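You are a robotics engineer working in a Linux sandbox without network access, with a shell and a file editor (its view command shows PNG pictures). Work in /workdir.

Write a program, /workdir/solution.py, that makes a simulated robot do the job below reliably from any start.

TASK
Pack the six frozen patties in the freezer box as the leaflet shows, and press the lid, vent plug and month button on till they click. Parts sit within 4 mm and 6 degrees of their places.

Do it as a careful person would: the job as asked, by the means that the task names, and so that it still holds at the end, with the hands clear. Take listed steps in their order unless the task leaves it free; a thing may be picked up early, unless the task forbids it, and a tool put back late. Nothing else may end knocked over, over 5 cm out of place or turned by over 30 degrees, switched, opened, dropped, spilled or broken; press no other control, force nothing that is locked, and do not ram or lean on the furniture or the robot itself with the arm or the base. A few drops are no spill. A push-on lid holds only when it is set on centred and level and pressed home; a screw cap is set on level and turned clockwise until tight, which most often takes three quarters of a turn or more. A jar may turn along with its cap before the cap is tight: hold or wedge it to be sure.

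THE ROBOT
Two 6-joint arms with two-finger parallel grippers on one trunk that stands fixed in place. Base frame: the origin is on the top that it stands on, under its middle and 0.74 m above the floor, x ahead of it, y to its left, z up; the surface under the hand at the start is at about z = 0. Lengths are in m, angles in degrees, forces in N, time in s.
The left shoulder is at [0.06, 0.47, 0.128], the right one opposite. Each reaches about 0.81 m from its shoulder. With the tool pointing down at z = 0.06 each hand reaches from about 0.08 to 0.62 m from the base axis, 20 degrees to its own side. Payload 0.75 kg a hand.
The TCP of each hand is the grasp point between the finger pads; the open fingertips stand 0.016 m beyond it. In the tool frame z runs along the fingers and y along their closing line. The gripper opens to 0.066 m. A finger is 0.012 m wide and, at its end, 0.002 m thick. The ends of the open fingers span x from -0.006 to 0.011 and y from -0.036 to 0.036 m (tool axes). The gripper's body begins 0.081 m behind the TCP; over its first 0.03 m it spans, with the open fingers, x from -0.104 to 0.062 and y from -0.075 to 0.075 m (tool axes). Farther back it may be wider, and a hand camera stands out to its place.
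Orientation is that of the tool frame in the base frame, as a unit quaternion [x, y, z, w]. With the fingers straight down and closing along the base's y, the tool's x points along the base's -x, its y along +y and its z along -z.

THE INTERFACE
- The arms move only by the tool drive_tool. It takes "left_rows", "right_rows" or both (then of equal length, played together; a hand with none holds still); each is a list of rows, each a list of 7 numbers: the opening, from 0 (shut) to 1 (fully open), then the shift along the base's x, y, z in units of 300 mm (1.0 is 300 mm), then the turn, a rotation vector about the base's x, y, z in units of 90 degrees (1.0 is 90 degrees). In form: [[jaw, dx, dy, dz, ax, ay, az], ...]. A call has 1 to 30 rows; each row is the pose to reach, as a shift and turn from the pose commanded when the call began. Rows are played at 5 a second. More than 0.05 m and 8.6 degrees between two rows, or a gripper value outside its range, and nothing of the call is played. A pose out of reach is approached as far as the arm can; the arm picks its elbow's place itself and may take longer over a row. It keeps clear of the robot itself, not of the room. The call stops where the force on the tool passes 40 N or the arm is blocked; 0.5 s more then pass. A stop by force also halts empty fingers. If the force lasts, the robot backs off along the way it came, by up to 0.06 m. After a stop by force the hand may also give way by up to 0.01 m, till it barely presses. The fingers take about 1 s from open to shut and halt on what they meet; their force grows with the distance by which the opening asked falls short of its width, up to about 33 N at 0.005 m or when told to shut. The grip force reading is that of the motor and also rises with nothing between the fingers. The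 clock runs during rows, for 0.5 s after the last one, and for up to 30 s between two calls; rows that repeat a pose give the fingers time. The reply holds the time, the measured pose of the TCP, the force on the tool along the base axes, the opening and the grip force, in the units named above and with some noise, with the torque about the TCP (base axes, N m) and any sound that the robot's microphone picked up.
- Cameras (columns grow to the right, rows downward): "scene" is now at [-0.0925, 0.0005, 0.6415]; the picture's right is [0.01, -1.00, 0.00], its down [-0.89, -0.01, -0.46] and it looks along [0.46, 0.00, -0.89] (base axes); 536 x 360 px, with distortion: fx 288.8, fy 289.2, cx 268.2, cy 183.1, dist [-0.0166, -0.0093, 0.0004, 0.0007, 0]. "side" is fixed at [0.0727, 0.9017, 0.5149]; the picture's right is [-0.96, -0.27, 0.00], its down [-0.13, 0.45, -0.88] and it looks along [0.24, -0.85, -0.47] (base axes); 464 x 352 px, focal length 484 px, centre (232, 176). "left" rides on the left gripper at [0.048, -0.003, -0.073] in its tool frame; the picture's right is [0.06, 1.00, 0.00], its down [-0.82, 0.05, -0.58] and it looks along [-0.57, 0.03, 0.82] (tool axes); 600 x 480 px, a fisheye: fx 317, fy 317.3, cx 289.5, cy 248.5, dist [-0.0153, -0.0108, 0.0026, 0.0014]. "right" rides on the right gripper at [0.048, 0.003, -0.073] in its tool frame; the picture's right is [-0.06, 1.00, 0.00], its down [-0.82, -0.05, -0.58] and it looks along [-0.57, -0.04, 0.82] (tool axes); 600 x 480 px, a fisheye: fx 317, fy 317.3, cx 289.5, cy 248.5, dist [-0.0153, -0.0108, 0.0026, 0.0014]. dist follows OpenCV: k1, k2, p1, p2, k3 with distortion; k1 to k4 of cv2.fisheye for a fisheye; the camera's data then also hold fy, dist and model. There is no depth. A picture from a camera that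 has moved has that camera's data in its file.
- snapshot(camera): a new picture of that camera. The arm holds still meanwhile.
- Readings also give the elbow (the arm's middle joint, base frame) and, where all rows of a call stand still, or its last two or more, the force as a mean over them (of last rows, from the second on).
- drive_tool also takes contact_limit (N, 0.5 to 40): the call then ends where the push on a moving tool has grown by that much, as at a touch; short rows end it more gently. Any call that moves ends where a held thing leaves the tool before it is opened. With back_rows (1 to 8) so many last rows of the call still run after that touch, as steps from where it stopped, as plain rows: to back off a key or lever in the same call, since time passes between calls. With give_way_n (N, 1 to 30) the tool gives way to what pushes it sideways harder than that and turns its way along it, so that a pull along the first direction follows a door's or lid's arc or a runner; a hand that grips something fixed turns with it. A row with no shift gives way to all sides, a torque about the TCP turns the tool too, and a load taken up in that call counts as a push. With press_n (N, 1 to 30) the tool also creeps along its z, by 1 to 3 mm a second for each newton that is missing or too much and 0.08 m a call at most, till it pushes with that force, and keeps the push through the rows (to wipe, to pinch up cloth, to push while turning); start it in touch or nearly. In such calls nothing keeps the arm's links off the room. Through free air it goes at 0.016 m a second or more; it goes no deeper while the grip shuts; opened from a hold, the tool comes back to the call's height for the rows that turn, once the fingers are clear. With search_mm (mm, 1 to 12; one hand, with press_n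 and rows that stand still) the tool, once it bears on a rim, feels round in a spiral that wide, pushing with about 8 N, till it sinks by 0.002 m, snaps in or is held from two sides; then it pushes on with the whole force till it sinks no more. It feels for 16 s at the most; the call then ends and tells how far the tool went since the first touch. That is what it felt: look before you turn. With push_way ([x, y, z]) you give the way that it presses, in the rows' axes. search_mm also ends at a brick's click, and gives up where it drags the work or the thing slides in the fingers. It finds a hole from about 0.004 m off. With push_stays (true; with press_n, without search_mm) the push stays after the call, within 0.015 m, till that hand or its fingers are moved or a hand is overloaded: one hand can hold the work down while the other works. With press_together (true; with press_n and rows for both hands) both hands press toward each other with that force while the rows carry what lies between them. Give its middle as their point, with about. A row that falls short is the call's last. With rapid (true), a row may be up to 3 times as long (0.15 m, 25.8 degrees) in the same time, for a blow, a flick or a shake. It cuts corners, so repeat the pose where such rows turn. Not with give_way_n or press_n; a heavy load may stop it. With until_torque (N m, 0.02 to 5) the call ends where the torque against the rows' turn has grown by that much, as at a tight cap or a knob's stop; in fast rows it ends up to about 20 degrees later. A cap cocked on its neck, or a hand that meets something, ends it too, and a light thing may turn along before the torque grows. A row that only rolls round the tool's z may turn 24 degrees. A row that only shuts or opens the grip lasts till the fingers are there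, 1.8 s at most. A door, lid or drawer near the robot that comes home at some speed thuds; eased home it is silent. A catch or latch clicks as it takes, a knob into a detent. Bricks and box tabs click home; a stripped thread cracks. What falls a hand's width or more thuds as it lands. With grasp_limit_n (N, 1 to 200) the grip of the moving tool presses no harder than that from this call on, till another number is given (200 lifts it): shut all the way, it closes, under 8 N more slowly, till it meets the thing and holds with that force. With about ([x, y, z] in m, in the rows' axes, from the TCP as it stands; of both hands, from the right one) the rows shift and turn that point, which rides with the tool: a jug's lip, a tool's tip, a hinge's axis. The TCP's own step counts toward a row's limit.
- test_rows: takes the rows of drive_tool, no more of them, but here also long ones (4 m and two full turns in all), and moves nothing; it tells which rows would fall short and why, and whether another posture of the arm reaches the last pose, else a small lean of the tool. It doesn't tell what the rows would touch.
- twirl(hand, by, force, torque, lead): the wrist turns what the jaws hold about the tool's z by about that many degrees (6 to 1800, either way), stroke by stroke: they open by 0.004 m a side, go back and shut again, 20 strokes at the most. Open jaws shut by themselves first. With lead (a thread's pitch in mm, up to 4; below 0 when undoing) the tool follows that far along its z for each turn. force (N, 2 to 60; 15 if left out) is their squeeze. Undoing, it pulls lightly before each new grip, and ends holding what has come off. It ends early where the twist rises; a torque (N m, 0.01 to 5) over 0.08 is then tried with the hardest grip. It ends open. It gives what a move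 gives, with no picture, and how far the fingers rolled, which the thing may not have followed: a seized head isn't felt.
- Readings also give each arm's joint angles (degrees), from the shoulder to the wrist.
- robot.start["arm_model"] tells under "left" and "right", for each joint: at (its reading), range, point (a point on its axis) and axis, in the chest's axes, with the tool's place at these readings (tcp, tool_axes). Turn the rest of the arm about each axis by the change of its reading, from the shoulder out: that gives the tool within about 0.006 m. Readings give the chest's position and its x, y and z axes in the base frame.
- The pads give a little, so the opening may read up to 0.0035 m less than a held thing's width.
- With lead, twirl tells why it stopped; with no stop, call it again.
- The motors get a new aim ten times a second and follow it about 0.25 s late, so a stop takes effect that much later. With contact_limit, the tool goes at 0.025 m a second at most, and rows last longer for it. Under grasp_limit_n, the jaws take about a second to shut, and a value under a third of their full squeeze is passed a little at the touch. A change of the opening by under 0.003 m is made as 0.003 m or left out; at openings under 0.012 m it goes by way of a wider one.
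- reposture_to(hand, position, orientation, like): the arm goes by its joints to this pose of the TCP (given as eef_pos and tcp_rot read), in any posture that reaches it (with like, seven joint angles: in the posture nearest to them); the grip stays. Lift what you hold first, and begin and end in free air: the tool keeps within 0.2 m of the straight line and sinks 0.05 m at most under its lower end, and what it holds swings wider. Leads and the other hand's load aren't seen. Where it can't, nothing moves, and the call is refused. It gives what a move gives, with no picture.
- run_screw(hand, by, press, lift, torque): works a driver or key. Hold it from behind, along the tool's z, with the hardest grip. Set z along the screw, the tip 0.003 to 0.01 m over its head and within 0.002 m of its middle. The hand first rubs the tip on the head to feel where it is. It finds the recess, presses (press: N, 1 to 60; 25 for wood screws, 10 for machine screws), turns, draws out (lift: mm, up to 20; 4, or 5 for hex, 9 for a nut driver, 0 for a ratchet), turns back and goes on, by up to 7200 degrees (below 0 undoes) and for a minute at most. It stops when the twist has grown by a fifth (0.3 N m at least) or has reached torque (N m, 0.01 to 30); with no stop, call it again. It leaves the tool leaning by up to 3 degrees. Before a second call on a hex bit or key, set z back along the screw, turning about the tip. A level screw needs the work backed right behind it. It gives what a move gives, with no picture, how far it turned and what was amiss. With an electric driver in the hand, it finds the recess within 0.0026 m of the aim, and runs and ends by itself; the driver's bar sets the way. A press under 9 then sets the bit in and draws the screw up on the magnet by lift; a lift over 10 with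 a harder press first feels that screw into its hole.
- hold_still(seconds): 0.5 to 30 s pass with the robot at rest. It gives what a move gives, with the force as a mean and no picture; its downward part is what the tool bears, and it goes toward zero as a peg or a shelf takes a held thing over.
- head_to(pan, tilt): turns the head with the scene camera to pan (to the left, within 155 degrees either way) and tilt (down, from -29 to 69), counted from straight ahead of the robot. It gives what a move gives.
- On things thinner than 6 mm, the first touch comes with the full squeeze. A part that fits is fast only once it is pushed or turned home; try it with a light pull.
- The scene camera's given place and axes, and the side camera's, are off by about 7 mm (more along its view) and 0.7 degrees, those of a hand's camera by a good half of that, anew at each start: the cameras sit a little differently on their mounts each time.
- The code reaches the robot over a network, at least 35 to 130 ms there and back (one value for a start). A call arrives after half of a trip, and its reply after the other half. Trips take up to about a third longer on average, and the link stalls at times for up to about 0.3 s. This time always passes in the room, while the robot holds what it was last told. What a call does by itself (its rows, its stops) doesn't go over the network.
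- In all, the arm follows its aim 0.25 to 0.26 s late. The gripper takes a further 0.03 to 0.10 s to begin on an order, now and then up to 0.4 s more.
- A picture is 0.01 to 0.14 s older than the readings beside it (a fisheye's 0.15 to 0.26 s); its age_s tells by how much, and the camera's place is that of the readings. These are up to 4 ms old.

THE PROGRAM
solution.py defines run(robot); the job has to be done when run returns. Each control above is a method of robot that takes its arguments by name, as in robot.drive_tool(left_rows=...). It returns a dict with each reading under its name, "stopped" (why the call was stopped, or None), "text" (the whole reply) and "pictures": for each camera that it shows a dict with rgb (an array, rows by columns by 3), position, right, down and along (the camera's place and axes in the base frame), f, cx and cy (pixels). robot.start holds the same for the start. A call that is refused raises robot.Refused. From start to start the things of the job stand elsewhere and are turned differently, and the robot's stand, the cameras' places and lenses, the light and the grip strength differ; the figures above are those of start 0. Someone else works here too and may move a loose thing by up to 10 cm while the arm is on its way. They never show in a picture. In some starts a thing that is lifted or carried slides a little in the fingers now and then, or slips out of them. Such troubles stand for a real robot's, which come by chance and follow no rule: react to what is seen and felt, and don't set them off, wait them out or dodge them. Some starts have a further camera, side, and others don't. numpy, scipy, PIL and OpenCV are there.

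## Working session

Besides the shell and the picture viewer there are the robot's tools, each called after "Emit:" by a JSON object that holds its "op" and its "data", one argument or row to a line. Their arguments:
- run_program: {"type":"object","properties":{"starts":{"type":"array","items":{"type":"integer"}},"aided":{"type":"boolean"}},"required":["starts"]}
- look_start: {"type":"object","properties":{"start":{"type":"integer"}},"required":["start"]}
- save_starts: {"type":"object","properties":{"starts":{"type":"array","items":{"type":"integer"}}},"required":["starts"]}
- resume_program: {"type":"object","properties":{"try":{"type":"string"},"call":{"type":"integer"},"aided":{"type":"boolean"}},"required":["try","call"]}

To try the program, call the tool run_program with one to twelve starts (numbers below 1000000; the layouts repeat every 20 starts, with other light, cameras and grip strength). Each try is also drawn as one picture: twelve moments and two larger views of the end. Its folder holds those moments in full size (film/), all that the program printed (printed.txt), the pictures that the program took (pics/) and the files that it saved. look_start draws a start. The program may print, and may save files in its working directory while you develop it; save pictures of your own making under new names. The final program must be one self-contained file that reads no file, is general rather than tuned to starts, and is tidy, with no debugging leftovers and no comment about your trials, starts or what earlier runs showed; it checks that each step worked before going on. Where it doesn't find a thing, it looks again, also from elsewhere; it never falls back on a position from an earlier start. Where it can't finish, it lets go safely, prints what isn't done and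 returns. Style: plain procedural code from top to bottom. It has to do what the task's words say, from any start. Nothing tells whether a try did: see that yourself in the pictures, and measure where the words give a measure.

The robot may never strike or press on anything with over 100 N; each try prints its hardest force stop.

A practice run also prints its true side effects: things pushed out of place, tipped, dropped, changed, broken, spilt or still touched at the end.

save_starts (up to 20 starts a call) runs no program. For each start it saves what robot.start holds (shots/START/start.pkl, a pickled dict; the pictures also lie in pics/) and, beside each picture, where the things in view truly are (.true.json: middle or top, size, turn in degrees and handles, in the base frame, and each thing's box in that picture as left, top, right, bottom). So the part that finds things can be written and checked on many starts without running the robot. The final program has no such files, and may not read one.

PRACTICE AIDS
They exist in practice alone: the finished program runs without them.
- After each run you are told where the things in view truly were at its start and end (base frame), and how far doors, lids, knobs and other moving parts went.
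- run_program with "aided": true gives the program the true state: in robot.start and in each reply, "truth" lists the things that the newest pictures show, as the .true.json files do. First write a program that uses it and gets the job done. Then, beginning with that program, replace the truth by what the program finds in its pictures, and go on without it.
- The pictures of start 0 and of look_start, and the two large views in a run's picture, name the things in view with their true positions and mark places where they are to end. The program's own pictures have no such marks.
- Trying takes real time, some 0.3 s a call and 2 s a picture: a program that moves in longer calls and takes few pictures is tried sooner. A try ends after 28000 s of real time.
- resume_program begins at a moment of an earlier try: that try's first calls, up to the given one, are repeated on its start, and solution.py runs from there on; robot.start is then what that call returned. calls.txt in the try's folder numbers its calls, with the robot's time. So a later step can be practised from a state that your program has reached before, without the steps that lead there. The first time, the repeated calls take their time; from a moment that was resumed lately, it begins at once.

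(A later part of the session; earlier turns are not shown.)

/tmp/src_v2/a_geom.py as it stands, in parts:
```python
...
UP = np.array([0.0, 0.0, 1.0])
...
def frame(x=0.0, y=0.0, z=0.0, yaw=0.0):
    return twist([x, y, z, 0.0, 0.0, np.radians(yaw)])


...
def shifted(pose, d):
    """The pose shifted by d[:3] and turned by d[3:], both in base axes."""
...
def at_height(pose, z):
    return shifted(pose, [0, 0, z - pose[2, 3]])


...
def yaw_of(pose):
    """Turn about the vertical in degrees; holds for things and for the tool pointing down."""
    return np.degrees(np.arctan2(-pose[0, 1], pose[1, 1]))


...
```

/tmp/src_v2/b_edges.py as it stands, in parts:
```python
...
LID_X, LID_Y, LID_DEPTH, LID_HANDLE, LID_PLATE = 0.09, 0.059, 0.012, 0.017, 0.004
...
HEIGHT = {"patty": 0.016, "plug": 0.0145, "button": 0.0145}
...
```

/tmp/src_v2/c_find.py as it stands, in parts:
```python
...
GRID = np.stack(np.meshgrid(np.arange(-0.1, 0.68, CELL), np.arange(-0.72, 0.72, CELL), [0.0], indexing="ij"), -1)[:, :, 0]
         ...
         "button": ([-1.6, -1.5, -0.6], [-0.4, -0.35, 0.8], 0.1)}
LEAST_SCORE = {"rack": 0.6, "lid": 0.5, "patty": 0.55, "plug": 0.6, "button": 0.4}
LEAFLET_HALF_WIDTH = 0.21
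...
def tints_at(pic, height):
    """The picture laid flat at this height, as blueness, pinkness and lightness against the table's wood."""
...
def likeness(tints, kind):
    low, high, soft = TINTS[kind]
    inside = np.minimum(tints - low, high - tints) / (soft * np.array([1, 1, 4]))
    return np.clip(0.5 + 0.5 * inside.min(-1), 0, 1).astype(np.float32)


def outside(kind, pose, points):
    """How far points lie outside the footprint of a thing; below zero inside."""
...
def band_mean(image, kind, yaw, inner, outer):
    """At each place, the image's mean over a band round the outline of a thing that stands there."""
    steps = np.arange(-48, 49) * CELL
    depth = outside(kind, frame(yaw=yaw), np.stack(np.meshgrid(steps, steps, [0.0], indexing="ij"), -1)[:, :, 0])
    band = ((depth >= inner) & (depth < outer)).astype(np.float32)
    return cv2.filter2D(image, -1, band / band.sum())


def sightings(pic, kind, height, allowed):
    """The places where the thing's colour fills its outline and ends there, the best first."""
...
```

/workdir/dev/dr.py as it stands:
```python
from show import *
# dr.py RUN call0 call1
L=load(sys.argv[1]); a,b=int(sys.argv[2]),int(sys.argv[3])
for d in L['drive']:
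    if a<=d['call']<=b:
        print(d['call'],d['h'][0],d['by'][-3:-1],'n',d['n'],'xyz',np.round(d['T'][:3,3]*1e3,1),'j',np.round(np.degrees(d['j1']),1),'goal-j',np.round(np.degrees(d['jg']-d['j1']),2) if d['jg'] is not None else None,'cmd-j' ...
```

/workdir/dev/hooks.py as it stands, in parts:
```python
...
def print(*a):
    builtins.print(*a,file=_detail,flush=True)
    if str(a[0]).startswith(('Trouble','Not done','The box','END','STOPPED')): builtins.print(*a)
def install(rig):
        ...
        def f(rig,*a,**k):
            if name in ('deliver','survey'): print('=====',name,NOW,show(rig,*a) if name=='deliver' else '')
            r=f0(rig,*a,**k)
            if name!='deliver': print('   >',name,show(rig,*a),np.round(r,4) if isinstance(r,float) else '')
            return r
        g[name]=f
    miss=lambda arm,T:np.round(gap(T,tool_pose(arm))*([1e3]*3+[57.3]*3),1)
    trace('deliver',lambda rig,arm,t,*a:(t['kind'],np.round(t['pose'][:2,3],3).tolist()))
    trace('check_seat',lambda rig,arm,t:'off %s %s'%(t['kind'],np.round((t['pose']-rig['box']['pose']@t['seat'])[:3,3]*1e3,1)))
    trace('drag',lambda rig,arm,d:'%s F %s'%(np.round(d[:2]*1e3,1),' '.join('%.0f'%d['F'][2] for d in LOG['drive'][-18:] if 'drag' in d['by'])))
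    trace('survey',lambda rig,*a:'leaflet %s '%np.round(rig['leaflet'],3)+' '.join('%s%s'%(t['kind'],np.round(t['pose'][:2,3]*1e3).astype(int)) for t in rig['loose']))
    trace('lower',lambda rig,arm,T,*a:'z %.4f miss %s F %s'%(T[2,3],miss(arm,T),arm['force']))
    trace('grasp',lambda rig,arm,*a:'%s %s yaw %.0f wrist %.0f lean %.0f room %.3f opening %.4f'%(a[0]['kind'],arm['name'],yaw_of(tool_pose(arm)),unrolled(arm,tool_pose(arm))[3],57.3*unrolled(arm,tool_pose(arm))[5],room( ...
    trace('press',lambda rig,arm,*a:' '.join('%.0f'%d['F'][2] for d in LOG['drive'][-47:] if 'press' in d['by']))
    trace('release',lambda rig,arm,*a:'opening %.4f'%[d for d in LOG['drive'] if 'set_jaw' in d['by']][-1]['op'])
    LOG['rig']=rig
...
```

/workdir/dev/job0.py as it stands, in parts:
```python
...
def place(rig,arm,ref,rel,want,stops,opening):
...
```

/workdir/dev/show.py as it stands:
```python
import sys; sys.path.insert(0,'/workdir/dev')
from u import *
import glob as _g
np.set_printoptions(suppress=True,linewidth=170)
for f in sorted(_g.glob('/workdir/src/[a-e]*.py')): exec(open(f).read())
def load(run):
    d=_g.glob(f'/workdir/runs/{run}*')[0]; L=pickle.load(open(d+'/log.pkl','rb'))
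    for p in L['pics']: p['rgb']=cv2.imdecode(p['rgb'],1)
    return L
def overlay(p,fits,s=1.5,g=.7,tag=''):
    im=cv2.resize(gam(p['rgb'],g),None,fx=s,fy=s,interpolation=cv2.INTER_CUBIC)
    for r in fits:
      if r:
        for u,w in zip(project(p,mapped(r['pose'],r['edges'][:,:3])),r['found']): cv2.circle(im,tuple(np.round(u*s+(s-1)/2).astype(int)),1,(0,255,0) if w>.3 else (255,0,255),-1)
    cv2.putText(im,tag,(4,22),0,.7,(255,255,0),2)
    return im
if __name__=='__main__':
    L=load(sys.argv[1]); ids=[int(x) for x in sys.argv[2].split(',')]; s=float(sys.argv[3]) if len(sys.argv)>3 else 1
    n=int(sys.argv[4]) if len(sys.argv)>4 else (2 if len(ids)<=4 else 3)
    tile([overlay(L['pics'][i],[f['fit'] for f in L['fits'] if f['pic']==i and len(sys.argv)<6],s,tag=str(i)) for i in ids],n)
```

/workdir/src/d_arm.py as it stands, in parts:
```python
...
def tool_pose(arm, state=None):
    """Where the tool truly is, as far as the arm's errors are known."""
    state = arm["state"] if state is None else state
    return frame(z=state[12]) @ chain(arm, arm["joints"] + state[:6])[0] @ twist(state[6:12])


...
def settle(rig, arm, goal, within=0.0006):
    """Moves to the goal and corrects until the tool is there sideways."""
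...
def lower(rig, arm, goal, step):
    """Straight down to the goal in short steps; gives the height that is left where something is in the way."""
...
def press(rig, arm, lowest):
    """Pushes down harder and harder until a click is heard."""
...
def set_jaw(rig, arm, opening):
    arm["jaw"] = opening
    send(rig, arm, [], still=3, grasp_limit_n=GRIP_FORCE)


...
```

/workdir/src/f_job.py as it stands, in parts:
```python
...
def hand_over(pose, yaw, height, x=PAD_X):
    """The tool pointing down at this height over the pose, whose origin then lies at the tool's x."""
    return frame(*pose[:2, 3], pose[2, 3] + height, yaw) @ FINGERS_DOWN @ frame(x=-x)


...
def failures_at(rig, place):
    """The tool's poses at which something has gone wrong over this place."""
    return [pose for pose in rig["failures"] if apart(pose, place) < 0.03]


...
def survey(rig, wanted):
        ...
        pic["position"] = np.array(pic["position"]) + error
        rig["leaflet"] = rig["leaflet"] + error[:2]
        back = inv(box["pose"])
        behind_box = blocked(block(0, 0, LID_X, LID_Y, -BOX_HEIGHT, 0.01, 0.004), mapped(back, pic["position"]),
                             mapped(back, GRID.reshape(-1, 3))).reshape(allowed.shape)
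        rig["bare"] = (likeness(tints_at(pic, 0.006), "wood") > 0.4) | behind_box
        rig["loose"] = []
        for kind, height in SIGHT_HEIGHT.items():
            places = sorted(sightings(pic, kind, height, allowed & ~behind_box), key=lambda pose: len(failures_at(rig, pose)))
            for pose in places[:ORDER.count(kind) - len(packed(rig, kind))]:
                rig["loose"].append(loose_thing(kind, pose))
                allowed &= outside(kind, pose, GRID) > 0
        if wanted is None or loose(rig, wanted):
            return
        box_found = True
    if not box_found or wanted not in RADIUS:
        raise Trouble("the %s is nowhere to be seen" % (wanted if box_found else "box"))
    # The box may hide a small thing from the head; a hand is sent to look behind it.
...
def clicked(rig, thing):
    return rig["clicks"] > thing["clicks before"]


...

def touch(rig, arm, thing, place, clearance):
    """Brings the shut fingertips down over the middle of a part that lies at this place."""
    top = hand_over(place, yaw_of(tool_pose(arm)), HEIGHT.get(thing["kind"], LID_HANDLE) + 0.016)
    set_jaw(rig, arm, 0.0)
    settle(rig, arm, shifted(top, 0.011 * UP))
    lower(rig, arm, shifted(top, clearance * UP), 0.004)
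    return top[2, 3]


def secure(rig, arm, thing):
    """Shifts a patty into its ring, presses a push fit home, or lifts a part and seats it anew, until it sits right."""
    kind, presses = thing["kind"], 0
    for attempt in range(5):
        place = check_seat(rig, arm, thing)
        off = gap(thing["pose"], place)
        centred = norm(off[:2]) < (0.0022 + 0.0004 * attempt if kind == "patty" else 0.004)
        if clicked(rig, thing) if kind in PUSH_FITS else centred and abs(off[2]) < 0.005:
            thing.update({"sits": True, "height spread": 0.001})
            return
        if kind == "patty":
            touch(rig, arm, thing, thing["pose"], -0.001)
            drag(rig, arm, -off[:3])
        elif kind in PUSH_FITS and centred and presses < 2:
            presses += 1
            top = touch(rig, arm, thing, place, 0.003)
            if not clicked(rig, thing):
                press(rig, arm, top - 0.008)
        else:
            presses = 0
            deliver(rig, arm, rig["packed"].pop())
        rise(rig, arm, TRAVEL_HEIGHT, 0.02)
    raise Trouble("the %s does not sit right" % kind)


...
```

Emit:
{"op": "run_program", "data": {
  "starts": [119,105,103,114],
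  "aided": true
}}

```text
start 119: the program ran to its end; ended at 1672 s after 918 calls; force stops 0; side effects: none; picture: runs/017_start119/film.png
truly, at the start (base frame, m): freezer box middle [0.326, 0.088, 0.037], turned 99.0 degrees; patty rack middle [0.345, 0.458, 0.015], turned -90.0 degrees; frozen patty middle [0.282, 0.319, 0.012], turned -90.0 degrees; frozen patty middle [0.382, 0.319, 0.012], turned 40.0 degrees; patty rack middle [0.482, 0.458, 0.015], turned -90.0 degrees; frozen patty middle [0.482, 0.319, 0.012], turned -20.0 degrees; frozen patty middle [0.282, -0.119, 0.012], turned 110.0 degrees; patty rack middle [0.341, -0.258, 0.015], turned -90.0 degrees; frozen patty middle [0.382, -0.119, 0.012], turned 50.0 degrees; frozen patty middle [0.482, -0.119, 0.012], turned -180.0 degrees; freezer box lid middle [0.48, -0.251, 0.019], turned -90.0 degrees; vent plug middle [0.178, 0.481, 0.007], turned -46.0 degrees; month button middle [0.087, -0.269, 0.007], turned -66.0 degrees; red tray middle [0.382, -0.215, 0.006], turned -90.0 degrees; freezer box leaflet middle [0.643, 0.1, 0.133], turned -90.0 degrees; black tray middle [0.382, 0.415, 0.006], turned -90.0 degrees
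truly, at the end (base frame, m): freezer box middle [0.21, 0.009, 0.037], turned -176.0 degrees; patty rack middle [0.211, 0.008, 0.015], turned -176.0 degrees; frozen patty middle [0.168, 0.006, 0.016], turned -20.0 degrees; frozen patty middle [0.254, 0.01, 0.016], turned -26.0 degrees; patty rack middle [0.212, 0.008, 0.037], turned -176.0 degrees; frozen patty middle [0.169, 0.003, 0.038], turned 77.0 degrees; frozen patty middle [0.254, 0.011, 0.038], turned 30.0 degrees; patty rack middle [0.212, 0.008, 0.059], turned 4.0 degrees; frozen patty middle [0.253, 0.011, 0.06], turned -10.0 degrees; frozen patty middle [0.169, 0.007, 0.06], turned 80.0 degrees; freezer box lid middle [0.21, 0.009, 0.08], turned 4.0 degrees; vent plug middle [0.156, 0.005, 0.085], turned -42.0 degrees; month button middle [0.264, 0.013, 0.085], turned -65.0 degrees; black tray middle [0.382, 0.415, 0.006], turned -90.0 degrees; napkin middle [0.374, 0.676, 0.025], its own corners [[0.411, 0.722, 0.001], [0.25, 0.693, 0.008], [0.405, 0.606, 0.036], [0.496, 0.631, 0.002]], 21% lying open; red tray middle [0.382, -0.215, 0.006], turned -90.0 degrees
STOPPED [344.0, 180] stopped in row 5 (left hand): the held thing left the tool; the commanded pose is now the measured one
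Trouble: the patty slipped out of the fingers
Trouble: the patty is not where it was
Trouble: the patty is not where it was
The box is packed; lid, vent plug and month button have clicked home.
END [1671.8, 918]

start 105: the program ran to its end; ended at 1723 s after 1010 calls; force stops 0; side effects: none; picture: runs/017_start105/film.png
truly, at the start (base frame, m): freezer box middle [0.234, 0.168, 0.037], turned -174.0 degrees; patty rack middle [0.345, 0.508, 0.015], turned -90.0 degrees; frozen patty middle [0.282, 0.369, 0.012], turned -90.0 degrees; frozen patty middle [0.382, 0.369, 0.012], turned 40.0 degrees; patty rack middle [0.482, 0.508, 0.015], turned -90.0 degrees; frozen patty middle [0.482, 0.369, 0.012], turned -20.0 degrees; frozen patty middle [0.282, -0.069, 0.012], turned 110.0 degrees; patty rack middle [0.341, -0.208, 0.015], turned -90.0 degrees; frozen patty middle [0.382, -0.069, 0.012], turned 50.0 degrees; frozen patty middle [0.482, -0.069, 0.012], turned -180.0 degrees; freezer box lid middle [0.48, -0.201, 0.019], turned -90.0 degrees; vent plug middle [0.163, 0.552, 0.007], turned -19.0 degrees; month button middle [0.106, -0.093, 0.007], turned 158.0 degrees; red tray middle [0.382, -0.165, 0.006], turned -90.0 degrees; freezer box leaflet middle [0.643, 0.15, 0.133], turned -90.0 degrees; black tray middle [0.382, 0.465, 0.006], turned -90.0 degrees
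truly, at the end (base frame, m): freezer box middle [0.189, 0.039, 0.037], turned 178.0 degrees; patty rack middle [0.188, 0.038, 0.015], turned 178.0 degrees; frozen patty middle [0.143, 0.038, 0.016], turned -29.0 degrees; frozen patty middle [0.231, 0.035, 0.016], turned 125.0 degrees; patty rack middle [0.188, 0.04, 0.037], turned 178.0 degrees; frozen patty middle [0.143, 0.04, 0.038], turned 68.0 degrees; frozen patty middle [0.23, 0.04, 0.038], turned -2.0 degrees; patty rack middle [0.188, 0.039, 0.059], turned -2.0 degrees; frozen patty middle [0.232, 0.038, 0.06], turned -22.0 degrees; frozen patty middle [0.146, 0.041, 0.06], turned 88.0 degrees; freezer box lid middle [0.189, 0.039, 0.08], turned -2.0 degrees; vent plug middle [0.135, 0.041, 0.085], turned -140.0 degrees; month button middle [0.243, 0.037, 0.085], turned -169.0 degrees; black tray middle [0.382, 0.465, 0.006], turned -90.0 degrees; napkin middle [0.374, 0.726, 0.025], its own corners [[0.411, 0.772, 0.001], [0.25, 0.743, 0.008], [0.405, 0.656, 0.036], [0.496, 0.681, 0.002]], 21% lying open; red tray middle [0.382, -0.165, 0.006], turned -90.0 degrees
Trouble: the rack is not where it was
The box is packed; lid, vent plug and month button have clicked home.
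END [1723.0, 1010]

start 103: the program ran to its end; ended at 1410 s after 797 calls; force stops 0; side effects: none; picture: runs/017_start103/film.png
truly, at the start (base frame, m): freezer box middle [0.265, 0.182, 0.037], turned 43.0 degrees; patty rack middle [0.294, 0.504, 0.015], turned -90.0 degrees; frozen patty middle [0.232, 0.365, 0.012], turned -90.0 degrees; frozen patty middle [0.332, 0.366, 0.012], turned 40.0 degrees; patty rack middle [0.431, 0.505, 0.015], turned -90.0 degrees; frozen patty middle [0.432, 0.366, 0.012], turned -20.0 degrees; frozen patty middle [0.233, -0.073, 0.012], turned 110.0 degrees; patty rack middle [0.293, -0.212, 0.015], turned -90.0 degrees; frozen patty middle [0.333, -0.072, 0.012], turned 50.0 degrees; frozen patty middle [0.433, -0.072, 0.012], turned -180.0 degrees; freezer box lid middle [0.432, -0.204, 0.019], turned -90.0 degrees; vent plug middle [0.204, 0.421, 0.011], turned -54.0 degrees; month button middle [0.192, -0.256, 0.011], turned -129.0 degrees; red tray middle [0.334, -0.169, 0.006], turned -90.0 degrees; freezer box leaflet middle [0.594, 0.148, 0.133], turned -90.0 degrees; black tray middle [0.331, 0.462, 0.006], turned -90.0 degrees
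truly, at the end (base frame, m): freezer box middle [0.186, 0.044, 0.037], turned -1.0 degrees; patty rack middle [0.187, 0.045, 0.015], turned 179.0 degrees; frozen patty middle [0.145, 0.046, 0.016], turned -25.0 degrees; frozen patty middle [0.228, 0.045, 0.016], turned 101.0 degrees; patty rack middle [0.186, 0.044, 0.037], turned 178.0 degrees; frozen patty middle [0.141, 0.044, 0.038], turned 71.0 degrees; patty rack middle [0.187, 0.044, 0.059], turned -1.0 degrees; frozen patty middle [0.229, 0.044, 0.06], turned -51.0 degrees; frozen patty middle [0.145, 0.046, 0.06], turned 70.0 degrees; freezer box lid middle [0.186, 0.044, 0.08], turned -1.0 degrees; vent plug middle [0.132, 0.045, 0.085], turned -43.0 degrees; month button middle [0.24, 0.043, 0.085], turned -40.0 degrees; black tray middle [0.331, 0.462, 0.006], turned -90.0 degrees; napkin middle [0.324, 0.726, 0.025], its own corners [[0.362, 0.771, 0.001], [0.201, 0.743, 0.008], [0.355, 0.656, 0.036], [0.446, 0.681, 0.002]], 21% lying open; red tray middle [0.334, -0.169, 0.006], turned -90.0 degrees
The box is packed; lid, vent plug and month button have clicked home.
END [1409.5, 797]

start 114: the program ran to its end; ended at 1487 s after 839 calls; force stops 0; side effects: none; picture: runs/017_start114/film.png
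truly, at the start (base frame, m): freezer box middle [0.249, -0.062, 0.037], turned 36.0 degrees; patty rack middle [0.345, 0.358, 0.015], turned -90.0 degrees; frozen patty middle [0.282, 0.219, 0.012], turned -90.0 degrees; frozen patty middle [0.382, 0.219, 0.012], turned 40.0 degrees; patty rack middle [0.482, 0.358, 0.015], turned -90.0 degrees; frozen patty middle [0.482, 0.219, 0.012], turned -20.0 degrees; frozen patty middle [0.282, -0.219, 0.012], turned 110.0 degrees; patty rack middle [0.341, -0.358, 0.015], turned -90.0 degrees; frozen patty middle [0.382, -0.219, 0.012], turned 50.0 degrees; frozen patty middle [0.482, -0.219, 0.012], turned -180.0 degrees; freezer box lid middle [0.48, -0.351, 0.019], turned -90.0 degrees; vent plug middle [0.15, 0.365, 0.007], turned 76.0 degrees; month button middle [0.174, -0.365, 0.007], turned -37.0 degrees; napkin middle [0.374, 0.576, 0.025], its own corners [[0.412, 0.621, 0.001], [0.251, 0.593, 0.008], [0.405, 0.506, 0.036], [0.496, 0.531, 0.002]], 21% lying open; red tray middle [0.382, -0.315, 0.006], turned -90.0 degrees; black tray middle [0.382, 0.315, 0.006], turned -90.0 degrees
truly, at the end (base frame, m): freezer box middle [0.224, -0.006, 0.037], turned 0.0 degrees; patty rack middle [0.225, -0.006, 0.015], turned 180.0 degrees; frozen patty middle [0.18, -0.005, 0.016], turned -37.0 degrees; frozen patty middle [0.267, -0.008, 0.016], turned 152.0 degrees; patty rack middle [0.225, -0.006, 0.037], turned 179.0 degrees; frozen patty middle [0.181, -0.008, 0.038], turned 73.0 degrees; frozen patty middle [0.268, -0.004, 0.038], turned 30.0 degrees; patty rack middle [0.225, -0.006, 0.059], turned 0.0 degrees; frozen patty middle [0.267, -0.004, 0.06], turned -30.0 degrees; frozen patty middle [0.181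, -0.004, 0.06], turned 79.0 degrees; freezer box lid middle [0.224, -0.006, 0.08], turned 0.0 degrees; vent plug middle [0.17, -0.006, 0.085], turned 39.0 degrees; month button middle [0.278, -0.007, 0.085], turned 3.0 degrees; napkin middle [0.374, 0.576, 0.025], its own corners [[0.412, 0.621, 0.001], [0.251, 0.593, 0.008], [0.405, 0.506, 0.036], [0.496, 0.531, 0.002]], 21% lying open; red tray middle [0.382, -0.315, 0.006], turned -90.0 degrees; black tray middle [0.382, 0.315, 0.006], turned -90.0 degrees
The box is packed; lid, vent plug and month button have clicked home.
END [1486.9, 839]
```

```bash
cd /workdir && for r in 119 105 103 114; do echo "== $r"; grep -E "off patty|> drag|grasp (plug|button)|lean -" runs/017_start$r/detail.txt | grep -v "lean -0" | sed 's/   > //; s/check_seat //' | cut -c1-110; done
```

```text
== 119
off patty [ 4.3  0.4 -1.5] 
drag [-4.3 -0.4] F 11 14 14 11 11 13 13 13 13 11 8 
off patty [-0.2  1.2 -0.6] 
off patty [-3.1  0.5 -0.2] 
drag [ 3.1 -0.5] F 10 11 13 13 12 11 12 13 13 15 15 12 
off patty [-1.1 -0.3 -0.2] 
off patty [-2.6 -1.1  0.4] 
drag [2.6 1.1] F 9 9 13 12 13 10 13 11 10 9 9 14 12 11 11 10 
off patty [ 0.3 -2.5 -0.9] 
off patty [-3.   0.  -0.3] 
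drag [ 3. -0.] F 7 4 7 7 7 6 6 6 10 8 8 6 
off patty [-1.2  0.6  0.2] 
off patty [-1.   2.8 -0.3] 
drag [ 1.  -2.8] F 12 6 12 11 13 9 11 13 13 13 13 13 12 10 
off patty [-1.   2.4 -0.1] 
drag [ 1.  -2.4] F 3 11 6 13 13 12 6 9 6 
off patty [-2.6  0.7  2. ] 
off patty [-3.9  1.1  1. ] 
drag [ 3.9 -1.1] F 8 8 9 10 7 7 8 14 13 10 9 10 10 10 6 
off patty [ 0.8  1.5 -0.4] 
grasp plug left yaw 0 wrist -3 lean 25 room 0.053 opening 0.0232 
grasp button right yaw 90 wrist 10 lean 0 room 0.085 opening 0.0354 
== 105
off patty [ 3.   0.5 -1.5] 
drag [-3.  -0.5] F 12 15 15 16 12 11 12 12 12 12 12 12 12 12 13 8 
off patty [ 4.1 -2.6 -2.7] 
drag [-4.1  2.6] F 15 14 18 17 17 16 16 16 16 17 16 14 
off patty [-1.6 -1.1 -0.4] 
off patty [-3.4  0.8 -0.6] 
drag [ 3.4 -0.8] F 14 15 14 14 14 14 16 16 18 17 16 16 13 9 
off patty [-0.7 -1.8 -0.7] 
off patty [-3.1 -1.6  0.4] 
drag [3.1 1.6] F 10 11 16 17 17 18 17 15 17 17 16 16 17 16 17 16 11 
off patty [-1.4 -0.9 -0.3] 
off patty [-3.4 -0.3  0.1] 
drag [3.4 0.3] F 4 2 1 -1 3 0 0 2 1 
off patty [ 0.7  2.6 -0.7] 
drag [-0.7 -2.6] F 11 10 14 15 14 15 11 13 12 
off patty [ 0.1  1.6 -0.3] 
off patty [-2.6  1.6  0.9] 
drag [ 2.6 -1.6] F 12 6 10 9 11 7 10 14 12 13 7 7 7 7 7 4 
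off patty [-2.7 -0.2  1.9] 
drag [2.7 0.2] F 6 6 12 5 5 6 5 9 10 12 12 13 6 6 5 6 7 5 
off patty [ 1.1  0.1 -0.5] 
grasp patty right yaw 90 wrist 47 lean -8 room 0.045 opening 0.0526 
off patty [-3.4  1.7  0.6] 
drag [ 3.4 -1.7] F 11 8 13 13 8 9 8 8 9 12 15 15 13 12 12 9 7 
off patty [ 3.4 -0.3 -0.4] 
drag [-3.4  0.3] F 13 11 13 14 9 9 12 10 11 15 14 16 16 12 14 10 
off patty [ 1.9  0.6 -0.2] 
grasp plug left yaw 29 wrist -5 lean 12 room 0.047 opening 0.0231 
grasp button right yaw 50 wrist -33 lean -1 room 0.030 opening 0.0348 
== 103
off patty [ 2.6 -0.2 -1.6] 
drag [-2.6  0.2] F 10 12 14 15 17 17 17 16 16 16 14 14 15 14 14 13 14 11 
off patty [ 1.5  0.  -1.3] 
off patty [-2.4 -0.2 -0.9] 
drag [2.4 0.2] F 14 16 16 15 15 15 15 15 16 15 17 17 17 17 18 17 17 10 
off patty [-1.2  1.  -0.3] 
off patty [-2.7 -1.7 -0.1] 
drag [2.7 1.7] F 11 13 11 13 13 14 14 14 14 11 13 10 
off patty [-1.3 -1.1 -0.1] 
off patty [-3.  -0.  -0.8] 
drag [3. 0.] F 8 7 13 5 6 6 7 9 11 13 12 12 6 7 6 12 3 
off patty [-0.2 -0.9 -0.3] 
off patty [-1.   1.2  0.5] 
off patty [-4.6  1.1  1. ] 
drag [ 4.6 -1.1] F 8 9 11 9 8 7 6 5 8 8 12 8 
off patty [ 1.   0.8 -0.3] 
grasp plug left yaw -10 wrist 9 lean 0 room 0.039 opening 0.0232 
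grasp button right yaw 0 wrist -56 lean 0 room 0.098 opening 0.0354 
== 114
off patty [ 4.7  0.3 -2.4] 
drag [-4.7 -0.3] F 10 12 12 13 14 14 13 13 13 13 16 13 12 13 13 10 
off patty [-1.1  0.9 -0.8] 
off patty [-2.7  0.5 -0.8] 
drag [ 2.7 -0.5] F 9 12 16 12 12 12 14 16 16 16 9 
off patty [-0.7 -1.4 -0.8] 
off patty [-2.1 -2.6 -0.6] 
drag [2.1 2.6] F 10 11 13 14 16 16 15 14 14 13 13 12 13 8 
off patty [-3.7 -0.1  0.5] 
drag [3.7 0.1] F 9 12 13 13 12 12 12 13 14 13 16 14 15 13 8 
off patty [ 0.3 -2.6 -1.2] 
off patty [-3.   0.1 -0.5] 
drag [ 3.  -0.1] F 7 10 9 9 9 15 13 10 10 11 10 11 10 12 12 12 6 
off patty [ 0.4  3.  -0.9] 
drag [-0.4 -3. ] F 13 12 11 13 11 13 12 13 13 10 
off patty [ 0.4  2.1 -0.6] 
off patty [-0.7  2.  -0.2] 
off patty [-3.   0.6  0.6] 
drag [ 3.  -0.6] F 6 9 10 12 12 11 10 10 9 9 8 7 9 8 8 5 
off patty [-0.2  1.8 -0.4] 
grasp plug left yaw -50 wrist -1 lean 12 room 0.045 opening 0.0231 
grasp button right yaw 50 wrist 7 lean 0 room 0.042 opening 0.0353 
```

```bash
cd /workdir && grep -B7 -A32 "STOPPED" runs/017_start119/detail.txt | cut -c1-190;  grep -B5 -A8 "Trouble" runs/017_start105/detail.txt | cut -c1-190
```

```text
  [22] patty 1.00 n60 at [164.4   8.    7.2] 1.0 moved [-0.2  1.2 -0.6  0. ] true [0.165, 0.007] z0.008 y-20.0 t0
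   > check_seat off patty [-0.2  1.2 -0.6] 
===== deliver [318.1, 167] ('patty', [0.38, 0.317])
  [23] patty 1.00 n60 at [383. 316.   3.] 0.0 moved [ 3.  -1.5  1.   0. ] true [0.382, 0.319] z0.004 y40.0 t0
  [24] patty 0.98 n60 at [382.7 316.    4.1] -0.0 moved [-0.3  0.1  1.1 -0. ] true [0.382, 0.319] z0.004 y40.0 t0
   > lower z 0.0303 miss [-0.4 -0.1 -0.6 -0.1 -0.1 -0.1] F [ 1.1 -1.2  3.3] 0.0006
   > grasp patty left yaw -80 wrist -54 lean -0 room 0.111 opening 0.0528 
STOPPED [344.0, 180] stopped in row 5 (left hand): the held thing left the tool; the commanded pose is now the measured one
Trouble: the patty slipped out of the fingers
===== survey [351.7, 184] 
  [25] scene
  [26] box 0.85 n214 at [207.8   8.6  73. ] 0.9 moved [-0.4 -0.3 -0.  -3.1] true [0.209, 0.009] z0.0 y-177.0 t0
   > survey leaflet [0.545 0.12 ] lid[ 473 -248] rack[465 462] rack[ 335 -255] patty[ 278 -118] patty[ 378 -118] patty[473 327] patty[ 478 -113] patty[320 717] plug[163 480] button[  83 -270
===== deliver [369.1, 190] ('patty', [0.32, 0.717])
  [27] patty NOT FOUND true [0.382, 0.319] z0.004 y40.0 t0
  [28] patty NOT FOUND true [0.382, 0.319] z0.004 y40.0 t0
Trouble: the patty is not where it was
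===== survey [383.7, 195] 
  [29] scene
  [30] box 0.84 n216 at [207.6   8.8  72.9] 0.9 moved [-0.8  0.7 -0.1 -2.6] true [0.209, 0.009] z0.0 y-177.0 t0
   > survey leaflet [0.544 0.121] lid[ 470 -245] rack[465 462] rack[ 335 -255] patty[ 278 -118] patty[ 378 -115] patty[473 327] patty[ 478 -113] patty[370 325] plug[163 482] button[  83 -270
===== deliver [400.4, 201] ('patty', [0.37, 0.325])
  [31] patty 1.00 n60 at [381.5 315.2   2.6] -0.0 moved [11.5 -9.8  0.6 -0. ] true [0.382, 0.319] z0.004 y40.0 t0
  [32] patty 1.00 n60 at [380.2 316.6   4.8] -0.0 moved [-1.3  1.3  2.2 -0. ] true [0.382, 0.319] z0.004 y40.0 t0
   > lower z 0.0310 miss [ 0.7  0.3  1.1  0.4 -0.1  0.2] F [1.  0.5 3.6] -0.0011
   > grasp patty left yaw 70 wrist 95 lean 0 room 0.091 opening 0.0522 
  [33] held patty 1.00 n48 at [ 1.4  0.  24.1] change [-1.4  0.  -0.9 -0.  -0.2  0. ]
  [34] held patty 1.00 n48 at [ 1.3  0.1 24.4] change [-0.1  0.1  0.3 -0.   0.1  0. ]
  [34] rack 0.78 n113 at [205.5  10.5   3.8] -178.7 moved [-2.   1.7 -0.1  0.4] true [0.208, 0.008] z0.004 y-177.0 t0
  [35] held patty 1.00 n48 at [ 1.3  0.1 24.4] change [ 0.  0.  0. -0.  0.  0.]
  [35] rack 0.76 n110 at [205.6  10.6   3.8] -178.7 moved [ 0.   0.1 -0.  -0. ] true [0.208, 0.008] z0.004 y-177.0 t0
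  [36] held patty 1.00 n48 at [ 1.3  0.2 24.4] change [ 0.  0. -0. -0. -0.  0.]
   > lower z 0.0914 miss [-0.1 -1.2 -1.1 -0.3  0.   0. ] F [-3.1  3.7  1.9] 0.0011
   > lower z 0.0390 miss [-0.1  0.2 -0.5  0.2  0.  -0.1] F [ 0.3 -3.5  3.4] 0.0005
   > release opening 0.0554 
  [37] rack 0.86 n145 at [205.2  10.7   3.9] -178.5 moved [-0.4  0.1  0.1  0.2] true [0.208, 0.009] z0.004 y-176.0 t0
  [37] patty 1.00 n60 at [245.6  12.3   7.7] 1.5 moved [-3.1  0.5 -0.2  0. ] true [0.248, 0.012] z0.008 y-26.0 t0
   > check_seat off patty [-3.1  0.5 -0.2] 
   > lower z 0.0387 miss [-0.2  1.5 -2.7  0.6  0.2 -0. ] F [ 3.8 -9.6 10.8] 0.0027
   > drag [ 3.1 -0.5] F 10 11 13 13 12 11 12 13 13 15 15 12 
  [9] box 0.88 n215 at [191.9  40.3  73.1] -0.3 moved [-0.   0.  -0.  -0.1] true [0.187, 0.037] z0.0 y178.0 t0
===== deliver [103.7, 45] ('rack', [0.34, 0.492])
  [10] rack 0.78 n219 at [351.6 505.6   4. ] -88.0 moved [11.6 13.1  2.   2. ] true [0.345, 0.508] z0.004 y-90.0 t0
  [11] rack NOT FOUND true [0.315, 0.513] z0.004 y-90.0 t0
  [12] rack NOT FOUND true [0.315, 0.513] z0.004 y-90.0 t0
Trouble: the rack is not where it was
===== survey [125.0, 57] 
  [13] scene
  [14] box 0.83 n215 at [192.2  40.2  73. ] 0.0 moved [-7.4 11.7  0.   4.6] true [0.187, 0.037] z0.0 y178.0 t0
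   > survey leaflet [0.568 0.167] lid[ 488 -198] rack[490 510] rack[ 350 -203] rack[323 512] patty[495 375] patty[293 -63] patty[395 375] patty[495 -63] patty[293 375] patty[395 -65] plug[17
  [15] box 0.87 n216 at [193.   40.3  73. ] -0.3 moved [ 0.8  0.2 -0.  -0.3] true [0.187, 0.037] z0.0 y178.0 t0
===== deliver [142.8, 65] ('rack', [0.323, 0.512])
  [16] rack 0.81 n226 at [323.6 510.2   4.6] -88.3 moved [ 1.1 -2.3  2.6  1.7] true [0.315, 0.513] z0.004 y-90.0 t0
  [17] rack 0.76 n160 at [323.6 511.1   4.7] -88.3 moved [-0.   0.9  0.1  0. ] true [0.315, 0.513] z0.004 y-90.0 t0
```

```bash
cd /workdir && cat > dev/t5.py <<'E'
from show import *
import glob
def sight2(pic, kind, height, allowed):
    tints = tints_at(pic, height)
    own = likeness(tints, kind)
    foreign = np.max([likeness(tints, other) for other in (kind, "rack", "lid", "patty")], axis=0)
    a=band_mean(own, kind, 0, -0.025, -0.002); b=band_mean(foreign, kind, 0, 0.005, .02)
    l=tints[...,2].astype(np.float32); 
    inner=lambda im:band_mean(im,kind,0,-0.03,-0.008)
    sd=np.sqrt(np.maximum(inner(l*l)-inner(l)**2,0))
    score=a*(1-b)*allowed; out=[]
    while len(out)<9:
        peak = np.unravel_index(cv2.GaussianBlur(score, (0, 0), 1.5).argmax(), score.shape)
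        if score[peak]<0.45: break
        out.append((GRID[peak][:2],score[peak],a[peak],b[peak],sd[peak]))
        score=score*(outside(kind,frame(*GRID[peak][:2]),GRID)>0.02)
    return out
T=[];Fa=[]
for d in sorted(glob.glob('/workdir/runs/01[37]_*')):
    L=load(d.split('/')[-1])
    for i,p in enumerate(L['pics']):
        if p['rgb'].shape[1]==536 and p.get('truth'):
            tr=[t['centre'][:2] for t in p['truth'] if t['name']=='frozen patty']
            for xy,*v in sight2(p,'patty',0.012,(GRID[...,0]<0.5)&(GRID[...,0]>-.07)):
                (T if tr and min(norm(xy-np.array(t)) for t in tr)<0.03 else Fa).append(np.r_[v,xy,int(d[-3:]),i])
T=np.array(T);Fa=np.array(Fa)
print('true',len(T)); print(np.round(np.percentile(T[:,:4],[0,2,10,50,90,98,100],axis=0),2)); print(np.round(T[np.argsort(T[:,0])[:6]],2))
print('false'); print(np.round(Fa[np.argsort(-Fa[:,0])[:14]],2))
E
python3 dev/t5.py
```

```text
true 154
[[ 0.77  0.85 -0.    0.02]
 [ 0.79  0.87 -0.    0.02]
 [ 0.97  1.   -0.    0.03]
 [ 0.99  1.    0.01  0.04]
 [ 1.    1.    0.03  0.08]
 [ 1.    1.    0.1   0.11]
 [ 1.    1.    0.1   0.12]]
[[  0.77   0.85   0.1    0.12   0.49   0.36 105.    13.  ]
 [  0.78   0.86   0.1    0.11   0.49   0.36 105.     4.  ]
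 [  0.78   0.86   0.09   0.11   0.49   0.36 105.     4.  ]
 [  0.79   0.87   0.1    0.1    0.49  -0.07 105.     4.  ]
 [  0.79   0.88   0.1    0.1    0.49  -0.07 105.    13.  ]
 [  0.79   0.88   0.1    0.11   0.49  -0.08 105.     4.  ]]
false
[[  0.66   0.68   0.03   0.17   0.3    0.72 105.    78.  ]
 [  0.66   0.68   0.03   0.18   0.3    0.72 105.    13.  ]
 [  0.66   0.68   0.03   0.17   0.3    0.72 105.    75.  ]
 [  0.66   0.68   0.03   0.17   0.3    0.72 105.    72.  ]
 [  0.64   0.85   0.25   0.13   0.32   0.72 119.   105.  ]
 [  0.64   0.85   0.25   0.13   0.32   0.72 119.   101.  ]
 [  0.63   0.84   0.25   0.13   0.32   0.72 119.    97.  ]
 [  0.62   0.77   0.2    0.13   0.32   0.72 119.    29.  ]
 [  0.62   0.77   0.19   0.13   0.32   0.72 119.    24.  ]
 [  0.61   0.77   0.2    0.13   0.32   0.72 119.     2.  ]
 [  0.61   0.75   0.19   0.14   0.32   0.72 119.    84.  ]
 [  0.6    0.74   0.18   0.14   0.32   0.72 119.    29.  ]
 [  0.6    0.74   0.19   0.14   0.32   0.72 119.    25.  ]
 [  0.6    0.74   0.19   0.14   0.32   0.72 119.     2.  ]]
```

```bash
cd /workdir && grep -H -B3 "slipped" runs/01[23]_*/printed.txt | cut -c1-170; python3 dev/dr.py 017_start119 176 181 | cut -c1-75; grep -h "held patty" runs/017_*/detail.txt | awk '{print $(NF-9), $0}' | grep -o "at \[.*\] change" | tr -d '[]' | awk '{print $4}' | sort -n | uniq -c | awk '{printf "%s:%s ", $2,$1}'
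```

```text
runs/012_start103/printed.txt-   > grasp left yaw -80 wrist -49 room 0.053 opening 0.0528 
runs/012_start103/printed.txt-  [17] held patty 0.80 n49 at [ 1.9 -0.2 22.8] change [-0.9 -0.2 -0.8  0.  -0.1 -0. ]
runs/012_start103/printed.txt-STOPPED [220.8, 110] stopped in row 3 (left hand): the held thing left the tool; the commanded pose is now the measured one
runs/012_start103/printed.txt:TROUBLE the patty slipped out of the fingers
--
runs/012_start103/printed.txt-TROUBLE the patty does not sit right in the fingers
runs/012_start103/printed.txt-STOPPED [1054.5, 529] stopped in row 7 (right hand): the held thing left the tool; the commanded pose is now the measured one
runs/012_start103/printed.txt-TROUBLE the right arm was stopped: stopped in row 7 (right hand): the held thing left the tool; the commanded pose is now the measured one
runs/012_start103/printed.txt:TROUBLE the patty slipped out of the fingers
--
runs/012_start107/printed.txt-   > grasp left yaw -1 wrist 15 room 0.079 opening 0.0072 
runs/012_start107/printed.txt-  [32] held rack 0.64 n111 at [-10.6  -0.1  20.9] change [-2.6 -0.1 -0.4 -0.1 -0.1 -0.2]
runs/012_start107/printed.txt-STOPPED [399.8, 209] stopped in row 11 (left hand): the held thing left the tool; the commanded pose is now the measured one
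runs/012_start107/printed.txt:TROUBLE the rack slipped out of the fingers
--
runs/012_start119/printed.txt-   > grasp left yaw -80 wrist -54 room 0.109 opening 0.0528 
runs/012_start119/printed.txt-STOPPED [357.8, 179] stopped in row 6 (left hand): the held thing left the tool; the commanded pose is now the measured one
runs/012_start119/printed.txt-TROUBLE the left arm was stopped: stopped in row 6 (left hand): the held thing left the tool; the commanded pose is now the measured one
runs/012_start119/printed.txt:TROUBLE the patty slipped out of the fingers
--
runs/013_start103/printed.txt-  [24] held patty 1.00 n50 at [ 3.   0.1 22.7] change [ 0.2  0.1 -0.9 -0.  -0.   0. ]
runs/013_start103/printed.txt-STOPPED [299.0, 153] stopped in row 14 (left hand): the held thing left the tool; the commanded pose is now the measured one
runs/013_start103/printed.txt-SOUND [299.0, 153] heard: thud
runs/013_start103/printed.txt:TROUBLE the patty slipped out of the fingers
--
runs/013_start104/printed.txt-   > lower z 0.0300 miss [ 0.1 -0.2 -0.1  0.1  0.2 -0.1] F [ 0.9 -0.9  4.1] 0.0001
runs/013_start104/printed.txt-   > grasp left yaw -90 wrist -69 room 0.020 opening 0.0525 
runs/013_start104/printed.txt-STOPPED [453.1, 241] stopped in row 5 (left hand): the held thing left the tool; the commanded pose is now the measured one
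runs/013_start104/printed.txt:TROUBLE the patty slipped out of the fingers
--
runs/013_start106/printed.txt-   > lower z 0.0274 miss [ 0.3 -0.7 -0.4 -0.1 -0.  -0.2] F [ 0.6 -0.9  5. ] 0.0004
runs/013_start106/printed.txt-   > grasp left yaw -60 wrist -11 room 0.144 opening 0.0520 
runs/013_start106/printed.txt-STOPPED [243.7, 114] stopped in row 6 (left hand): the held thing left the tool; the commanded pose is now the measured one
runs/013_start106/printed.txt:TROUBLE the patty slipped out of the fingers
--
runs/013_start119/printed.txt-   > lower z 0.0280 miss [-0.7 -0.3  0.4 -0.1  0.1  0.1] F [ 1.4 -1.   4.6] -0.0004
runs/013_start119/printed.txt-   > grasp left yaw -80 wrist -54 room 0.109 opening 0.0528 
runs/013_start119/printed.txt-STOPPED [286.7, 144] stopped in row 7 (left hand): the held thing left the tool; the commanded pose is now the measured one
runs/013_start119/printed.txt:TROUBLE the patty slipped out of the fingers
176 l ['move', 'drive'] n 4 xyz [382.3 313.9  36.4] j [ 26.1  11.6 114.3  -
177 l ['move', 'drive'] n 4 xyz [383.5 313.4  30.9] j [ 26.1  12.3 114.5  -
178 l ['f', 'grasp'] n 0 xyz [382.8 313.6  29.6] j [ 26.   12.3 114.8  -1.1
179 l ['move', 'drive'] n 5 xyz [383.8 313.1  38.8] j [ 26.   11.4 114.   -
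180 l ['move', 'drive'] n 6 xyz [383.3 313.3  52. ] j [ 26.    9.7 113.4  -
181 l ['pack_next', 'put_back'] n 0 xyz [383.5 313.2  52. ] j [ 26.    9.7 
21.7:2 21.8:2 21.9:6 22.:2 22.1:1 22.2:1 22.7:2 22.8:1 22.9:1 23.1:3 23.2:5 23.3:5 23.4:1 23.5:3 23.6:1 23.8:1 23.9:2 24.:1 24.1:2 24.3:4 24.4:13 24.5:3 24.6:4 24.7:10 24.8:5 24.9:5 25.:2 25.1:3 25.2:5 25.3:3 25.5:3 25.6:2 26.1:3 26.2:1 
```

```bash
cd /workdir && cat > dev/t6.py <<'E'
from show import *
import glob
for d in sorted(glob.glob('/workdir/runs/%s_*'%sys.argv[1])):
    L=pickle.load(open(d+'/log.pkl','rb')); D=L['drive']
    for i,x in enumerate(D):
        if 'drag' in x['by'] and 'drag' not in D[i-1]['by']:
            j=i
            while 'drag' in D[j]['by']: j+=1
            F=[f for f in L['fits'] if f['what']=='patty' and f['fit']]
            a=[f for f in F if L['pics'][f['pic']]['call']<x['call']][-1]; b=[f for f in F if L['pics'][f['pic']]['call']>x['call']][0]
            R=[f for f in L['fits'] if f['what']=='rack' and f['fit']]
            ra=[f for f in R if f['pic']==a['pic']][0]; rb=[f for f in R if f['pic']==b['pic']][0]
            p=lambda k:np.round((D[k]['T'][:2,3]-D[i-1]['T'][:2,3])*1e3,1)
            print(d[-3:],x['h'][0],'z',np.round([(D[k]['T'][2,3]-0.04)%0.022*1e3 for k in (i-2,i-1,i+2)],1),'n',j-i,'hand',p(i+2),p(j-2),p(j-1),p(j),'patty',np.round((b['pose']-a['pose'])[:2,3]*1e3,1),'rack',np.round((rb['pose']-ra['pose'])[:2,3]*1e3,1))
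E
python3 dev/t6.py 017
```

```text
103 l z [1.8 1.9 1.8] n 18 hand [ 0.1 -0.3] [-1.9  1. ] [-2.1  0.9] [-3.7 -1. ] patty [-2.1  0.2] rack [-1.  -0.1]
103 l z [2.  2.  1.9] n 18 hand [ 0.  -0.3] [ 2.5 -0.5] [ 2.7 -0.4] [5.3 1.1] patty [3.5 0.8] rack [ 2.3 -0.3]
103 l z [1.7 1.7 1.6] n 12 hand [ 0.  -0.1] [1.9 2.8] [2.2 2.7] [3.4 1.3] patty [2.3 2. ] rack [0.9 1.3]
103 r z [2.5 1.7 1.5] n 17 hand [-0.   0.3] [ 3.  -0.7] [ 3.2 -0.6] [ 6.9 -0.6] patty [ 3.5 -0.8] rack [0.7 0.1]
103 r z [2.2 1.5 1.3] n 12 hand [-0.  0.] [ 5.2 -0.6] [ 5.4 -0.6] [ 9.  -0.9] patty [ 6.1 -0.4] rack [ 0.5 -0.1]
105 l z [2.1 1.9 1.7] n 16 hand [-0.  -0.4] [-3.  -0.3] [-3.2 -0.5] [-4.9 -4. ] patty [-2.4 -4.3] rack [-3.4 -1.1]
105 l z [1.5 1.4 1.4] n 12 hand [ 0.  -0.1] [-3.4  3.7] [-3.6  3.6] [-6.   4.3] patty [-3.9  1.7] rack [1.8 0.2]
105 l z [2.1 1.9 1.9] n 14 hand [-0.1 -0.4] [ 3.  -1.6] [ 3.1 -1.4] [ 5.1 -1.7] patty [ 4.3 -2.9] rack [ 1.7 -0.4]
105 l z [1.6 1.6 1.5] n 17 hand [0.2 0.2] [2.7 2.2] [2.5 2.4] [5.9 3.9] patty [3.6 2.7] rack [1.9 1.9]
105 r z [10.5  9.6  1.7] n 9 hand [-0.7 -1.9] [3.8 0.8] [4.3 1.2] [5.6 3.4] patty [4.2 2.8] rack [ 0.1 -0.2]
105 r z [1.6 1.6 1.7] n 9 hand [0.2 0.9] [-1.6 -2.3] [-1.6 -2.2] [-1.4 -2.5] patty [-1.2 -1.9] rack [-0.5 -0.8]
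105 r z [2.9 2.2 1.2] n 16 hand [0.5 0.3] [ 2.3 -1.7] [ 2.3 -2.7] [ 5.5 -1.9] patty [ 0.6 -2.5] rack [ 0.7 -0.8]
105 r z [2.9 1.3 1.1] n 18 hand [0.2 1.3] [ 2.5 -0.1] [3.  0.3] [6.1 3.6] patty [4.7 0.2] rack [ 0.8 -0.2]
105 r z [2.2 1.3 1.2] n 17 hand [0.  0.3] [ 6.9 -3. ] [ 7.  -2.9] [10.6 -2. ] patty [ 8.  -2.2] rack [ 1.2 -0.2]
105 r z [2.3 1.4 1.3] n 16 hand [0.  0.3] [-3.4  1.3] [-3.5  1.3] [-4.9  2.1] patty [-3.5  2.5] rack [-2.   1.5]
114 l z [1.9 1.8 1.6] n 16 hand [0.  0.2] [-4.9 -0.1] [-5.2 -0.2] [-8.  -0.1] patty [-6.4  0.4] rack [-0.6 -0.1]
114 l z [2.3 2.3 2.2] n 11 hand [ 0.2 -0.1] [ 2.3 -1.9] [ 2.5 -1.9] [ 5.1 -2.9] patty [ 3.7 -3.2] rack [ 1.7 -1.2]
114 l z [1.3 1.2 1.2] n 14 hand [-0.   0.3] [1.1 3.1] [1.2 3.4] [1.8 4.4] patty [0.3 5.6] rack [1.8 2.7]
114 l z [1.7 1.5 1.4] n 15 hand [-0.3  0.5] [ 3.6 -0.9] [ 3.6 -0.2] [ 6.3 -1.5] patty [ 5.  -2.9] rack [ 1.  -0.2]
114 r z [1.4 1.2 1.1] n 17 hand [-0.   0.2] [2.9 0.5] [3.4 0.8] [6.3 1.1] patty [4.6 3.8] rack [1.1 0.8]
114 r z [1.5 1.4 1.4] n 10 hand [0.4 0.5] [-1.1 -3.2] [-1.1 -3.3] [ 0.2 -2.4] patty [-0.1 -2. ] rack [-0.1 -0.8]
114 r z [1.6 0.9 0.8] n 16 hand [-0.1 -0.1] [ 2.8 -0.8] [ 3.1 -0.8] [ 6.2 -0.7] patty [4.  0.8] rack [ 1.1 -0.3]
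119 l z [1.3 1.3 1.3] n 11 hand [ 0.4 -0.7] [-4.7  1. ] [-5.  1.] [-7.6 -1.4] patty [-5.7  0.5] rack [-1.2 -0.4]
119 l z [1.3 1.4 1.3] n 12 hand [-0.1  0.6] [ 3.  -1.6] [ 3.2 -1.6] [4.5 1.1] patty [ 3.2 -1.5] rack [ 1.3 -0.6]
119 l z [0.8 0.8 0.7] n 16 hand [-0.   0.5] [2.6 0.9] [2.8 0.8] [5.  2.8] patty [ 3.7 -1.4] rack [0.9 0. ]
119 r z [1.4 1.4 1.2] n 12 hand [-0.  -0.6] [2.9 1.3] [2.9 1.2] [5.3 0.4] patty [2.5 0.7] rack [0.7 0.1]
119 r z [1.2 1.  1. ] n 14 hand [-0.2  0.1] [-0.4 -3.2] [-0.3 -3.2] [ 2.2 -3.5] patty [-0.3 -2.5] rack [-0.3 -1.8]
119 r z [1.1 1.1 1.1] n 9 hand [0.1 0.4] [-0.9 -2.9] [-0.8 -2.9] [ 3.8 -1.7] patty [-1.5 -2.1] rack [ 0.1 -0.4]
119 r z [1.3 1.2 1. ] n 15 hand [0.3 0.9] [ 3.7 -1.4] [ 4.1 -1.2] [8.3 0.2] patty [6.  0.2] rack [1.3 0. ]
```

```bash
cd /workdir && python3 - <<'E'
p='src/f_job.py'; s=open(p).read()
s=s.replace('''            places = sorted(sightings(pic, kind, height, allowed & ~behind_box), key=lambda pose: len(failures_at(rig, pose)))
''','''            places = sightings(pic, kind, height, allowed & ~behind_box)
            places.sort(key=lambda pose: len(failures_at(rig, pose)) // 2)
''')
s=s.replace('''def touch(rig, arm, thing, place, clearance):
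    """Brings the shut fingertips down over the middle of a part that lies at this place."""
    top = hand_over(place, yaw_of(tool_pose(arm)), HEIGHT.get(thing["kind"], LID_HANDLE) + 0.016)
    set_jaw(rig, arm, 0.0)
    settle(rig, arm, shifted(top, 0.011 * UP))
    lower(rig, arm, shifted(top, clearance * UP), 0.004)
    return top[2, 3]
''','''def touch(rig, arm, kind, place):
    """Brings the shut fingertips down till they all but touch the middle of a part that lies at this place."""
    top = hand_over(place, yaw_of(tool_pose(arm)), HEIGHT.get(kind, LID_HANDLE) + 0.019)
    set_jaw(rig, arm, 0.0)
    settle(rig, arm, shifted(top, 0.008 * UP))
    lower(rig, arm, top, 0.004)
    return top[2, 3]
''')
s=s.replace('''touch(rig, arm, thing, thing["pose"], -0.001)''','''touch(rig, arm, kind, thing["pose"] if off[2] > 0.004 else at_height(thing["pose"], place[2, 3]))''')
s=s.replace('''            top = touch(rig, arm, thing, place, 0.003)
            if not clicked(rig, thing):
                press(rig, arm, top - 0.008)''','''            top = touch(rig, arm, kind, place)
            if not clicked(rig, thing):
                press(rig, arm, top - 0.011)''')
open(p,'w').write(s)
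p='src/c_find.py'; s=open(p).read()
s=s.replace('"patty": 0.55','"patty": 0.67'); open(p,'w').write(s)
E
cat > dev/tw_offset.py <<'E'
def tweak(rig):
    g=globals(); s0=g['set_down']; rng=np.random.default_rng(1)
    def set_down(rig,arm,holder,seat):
        if arm['held']['kind']=='patty' and rng.random()<0.6:
            a=rng.uniform(0,6.28); seat=seat@frame(0.0045*np.cos(a),0.002*np.sin(a))
        s0(rig,arm,holder,seat)
    g['set_down']=set_down
E
bash dev/b.sh dev/tw_offset.py; rm -rf runs/00[2-9]_* runs/011_* runs/01[456]_*; df -h /workdir | tail -1
```

```text
/dev/vda        252G  3.6G   78G   5% /
```

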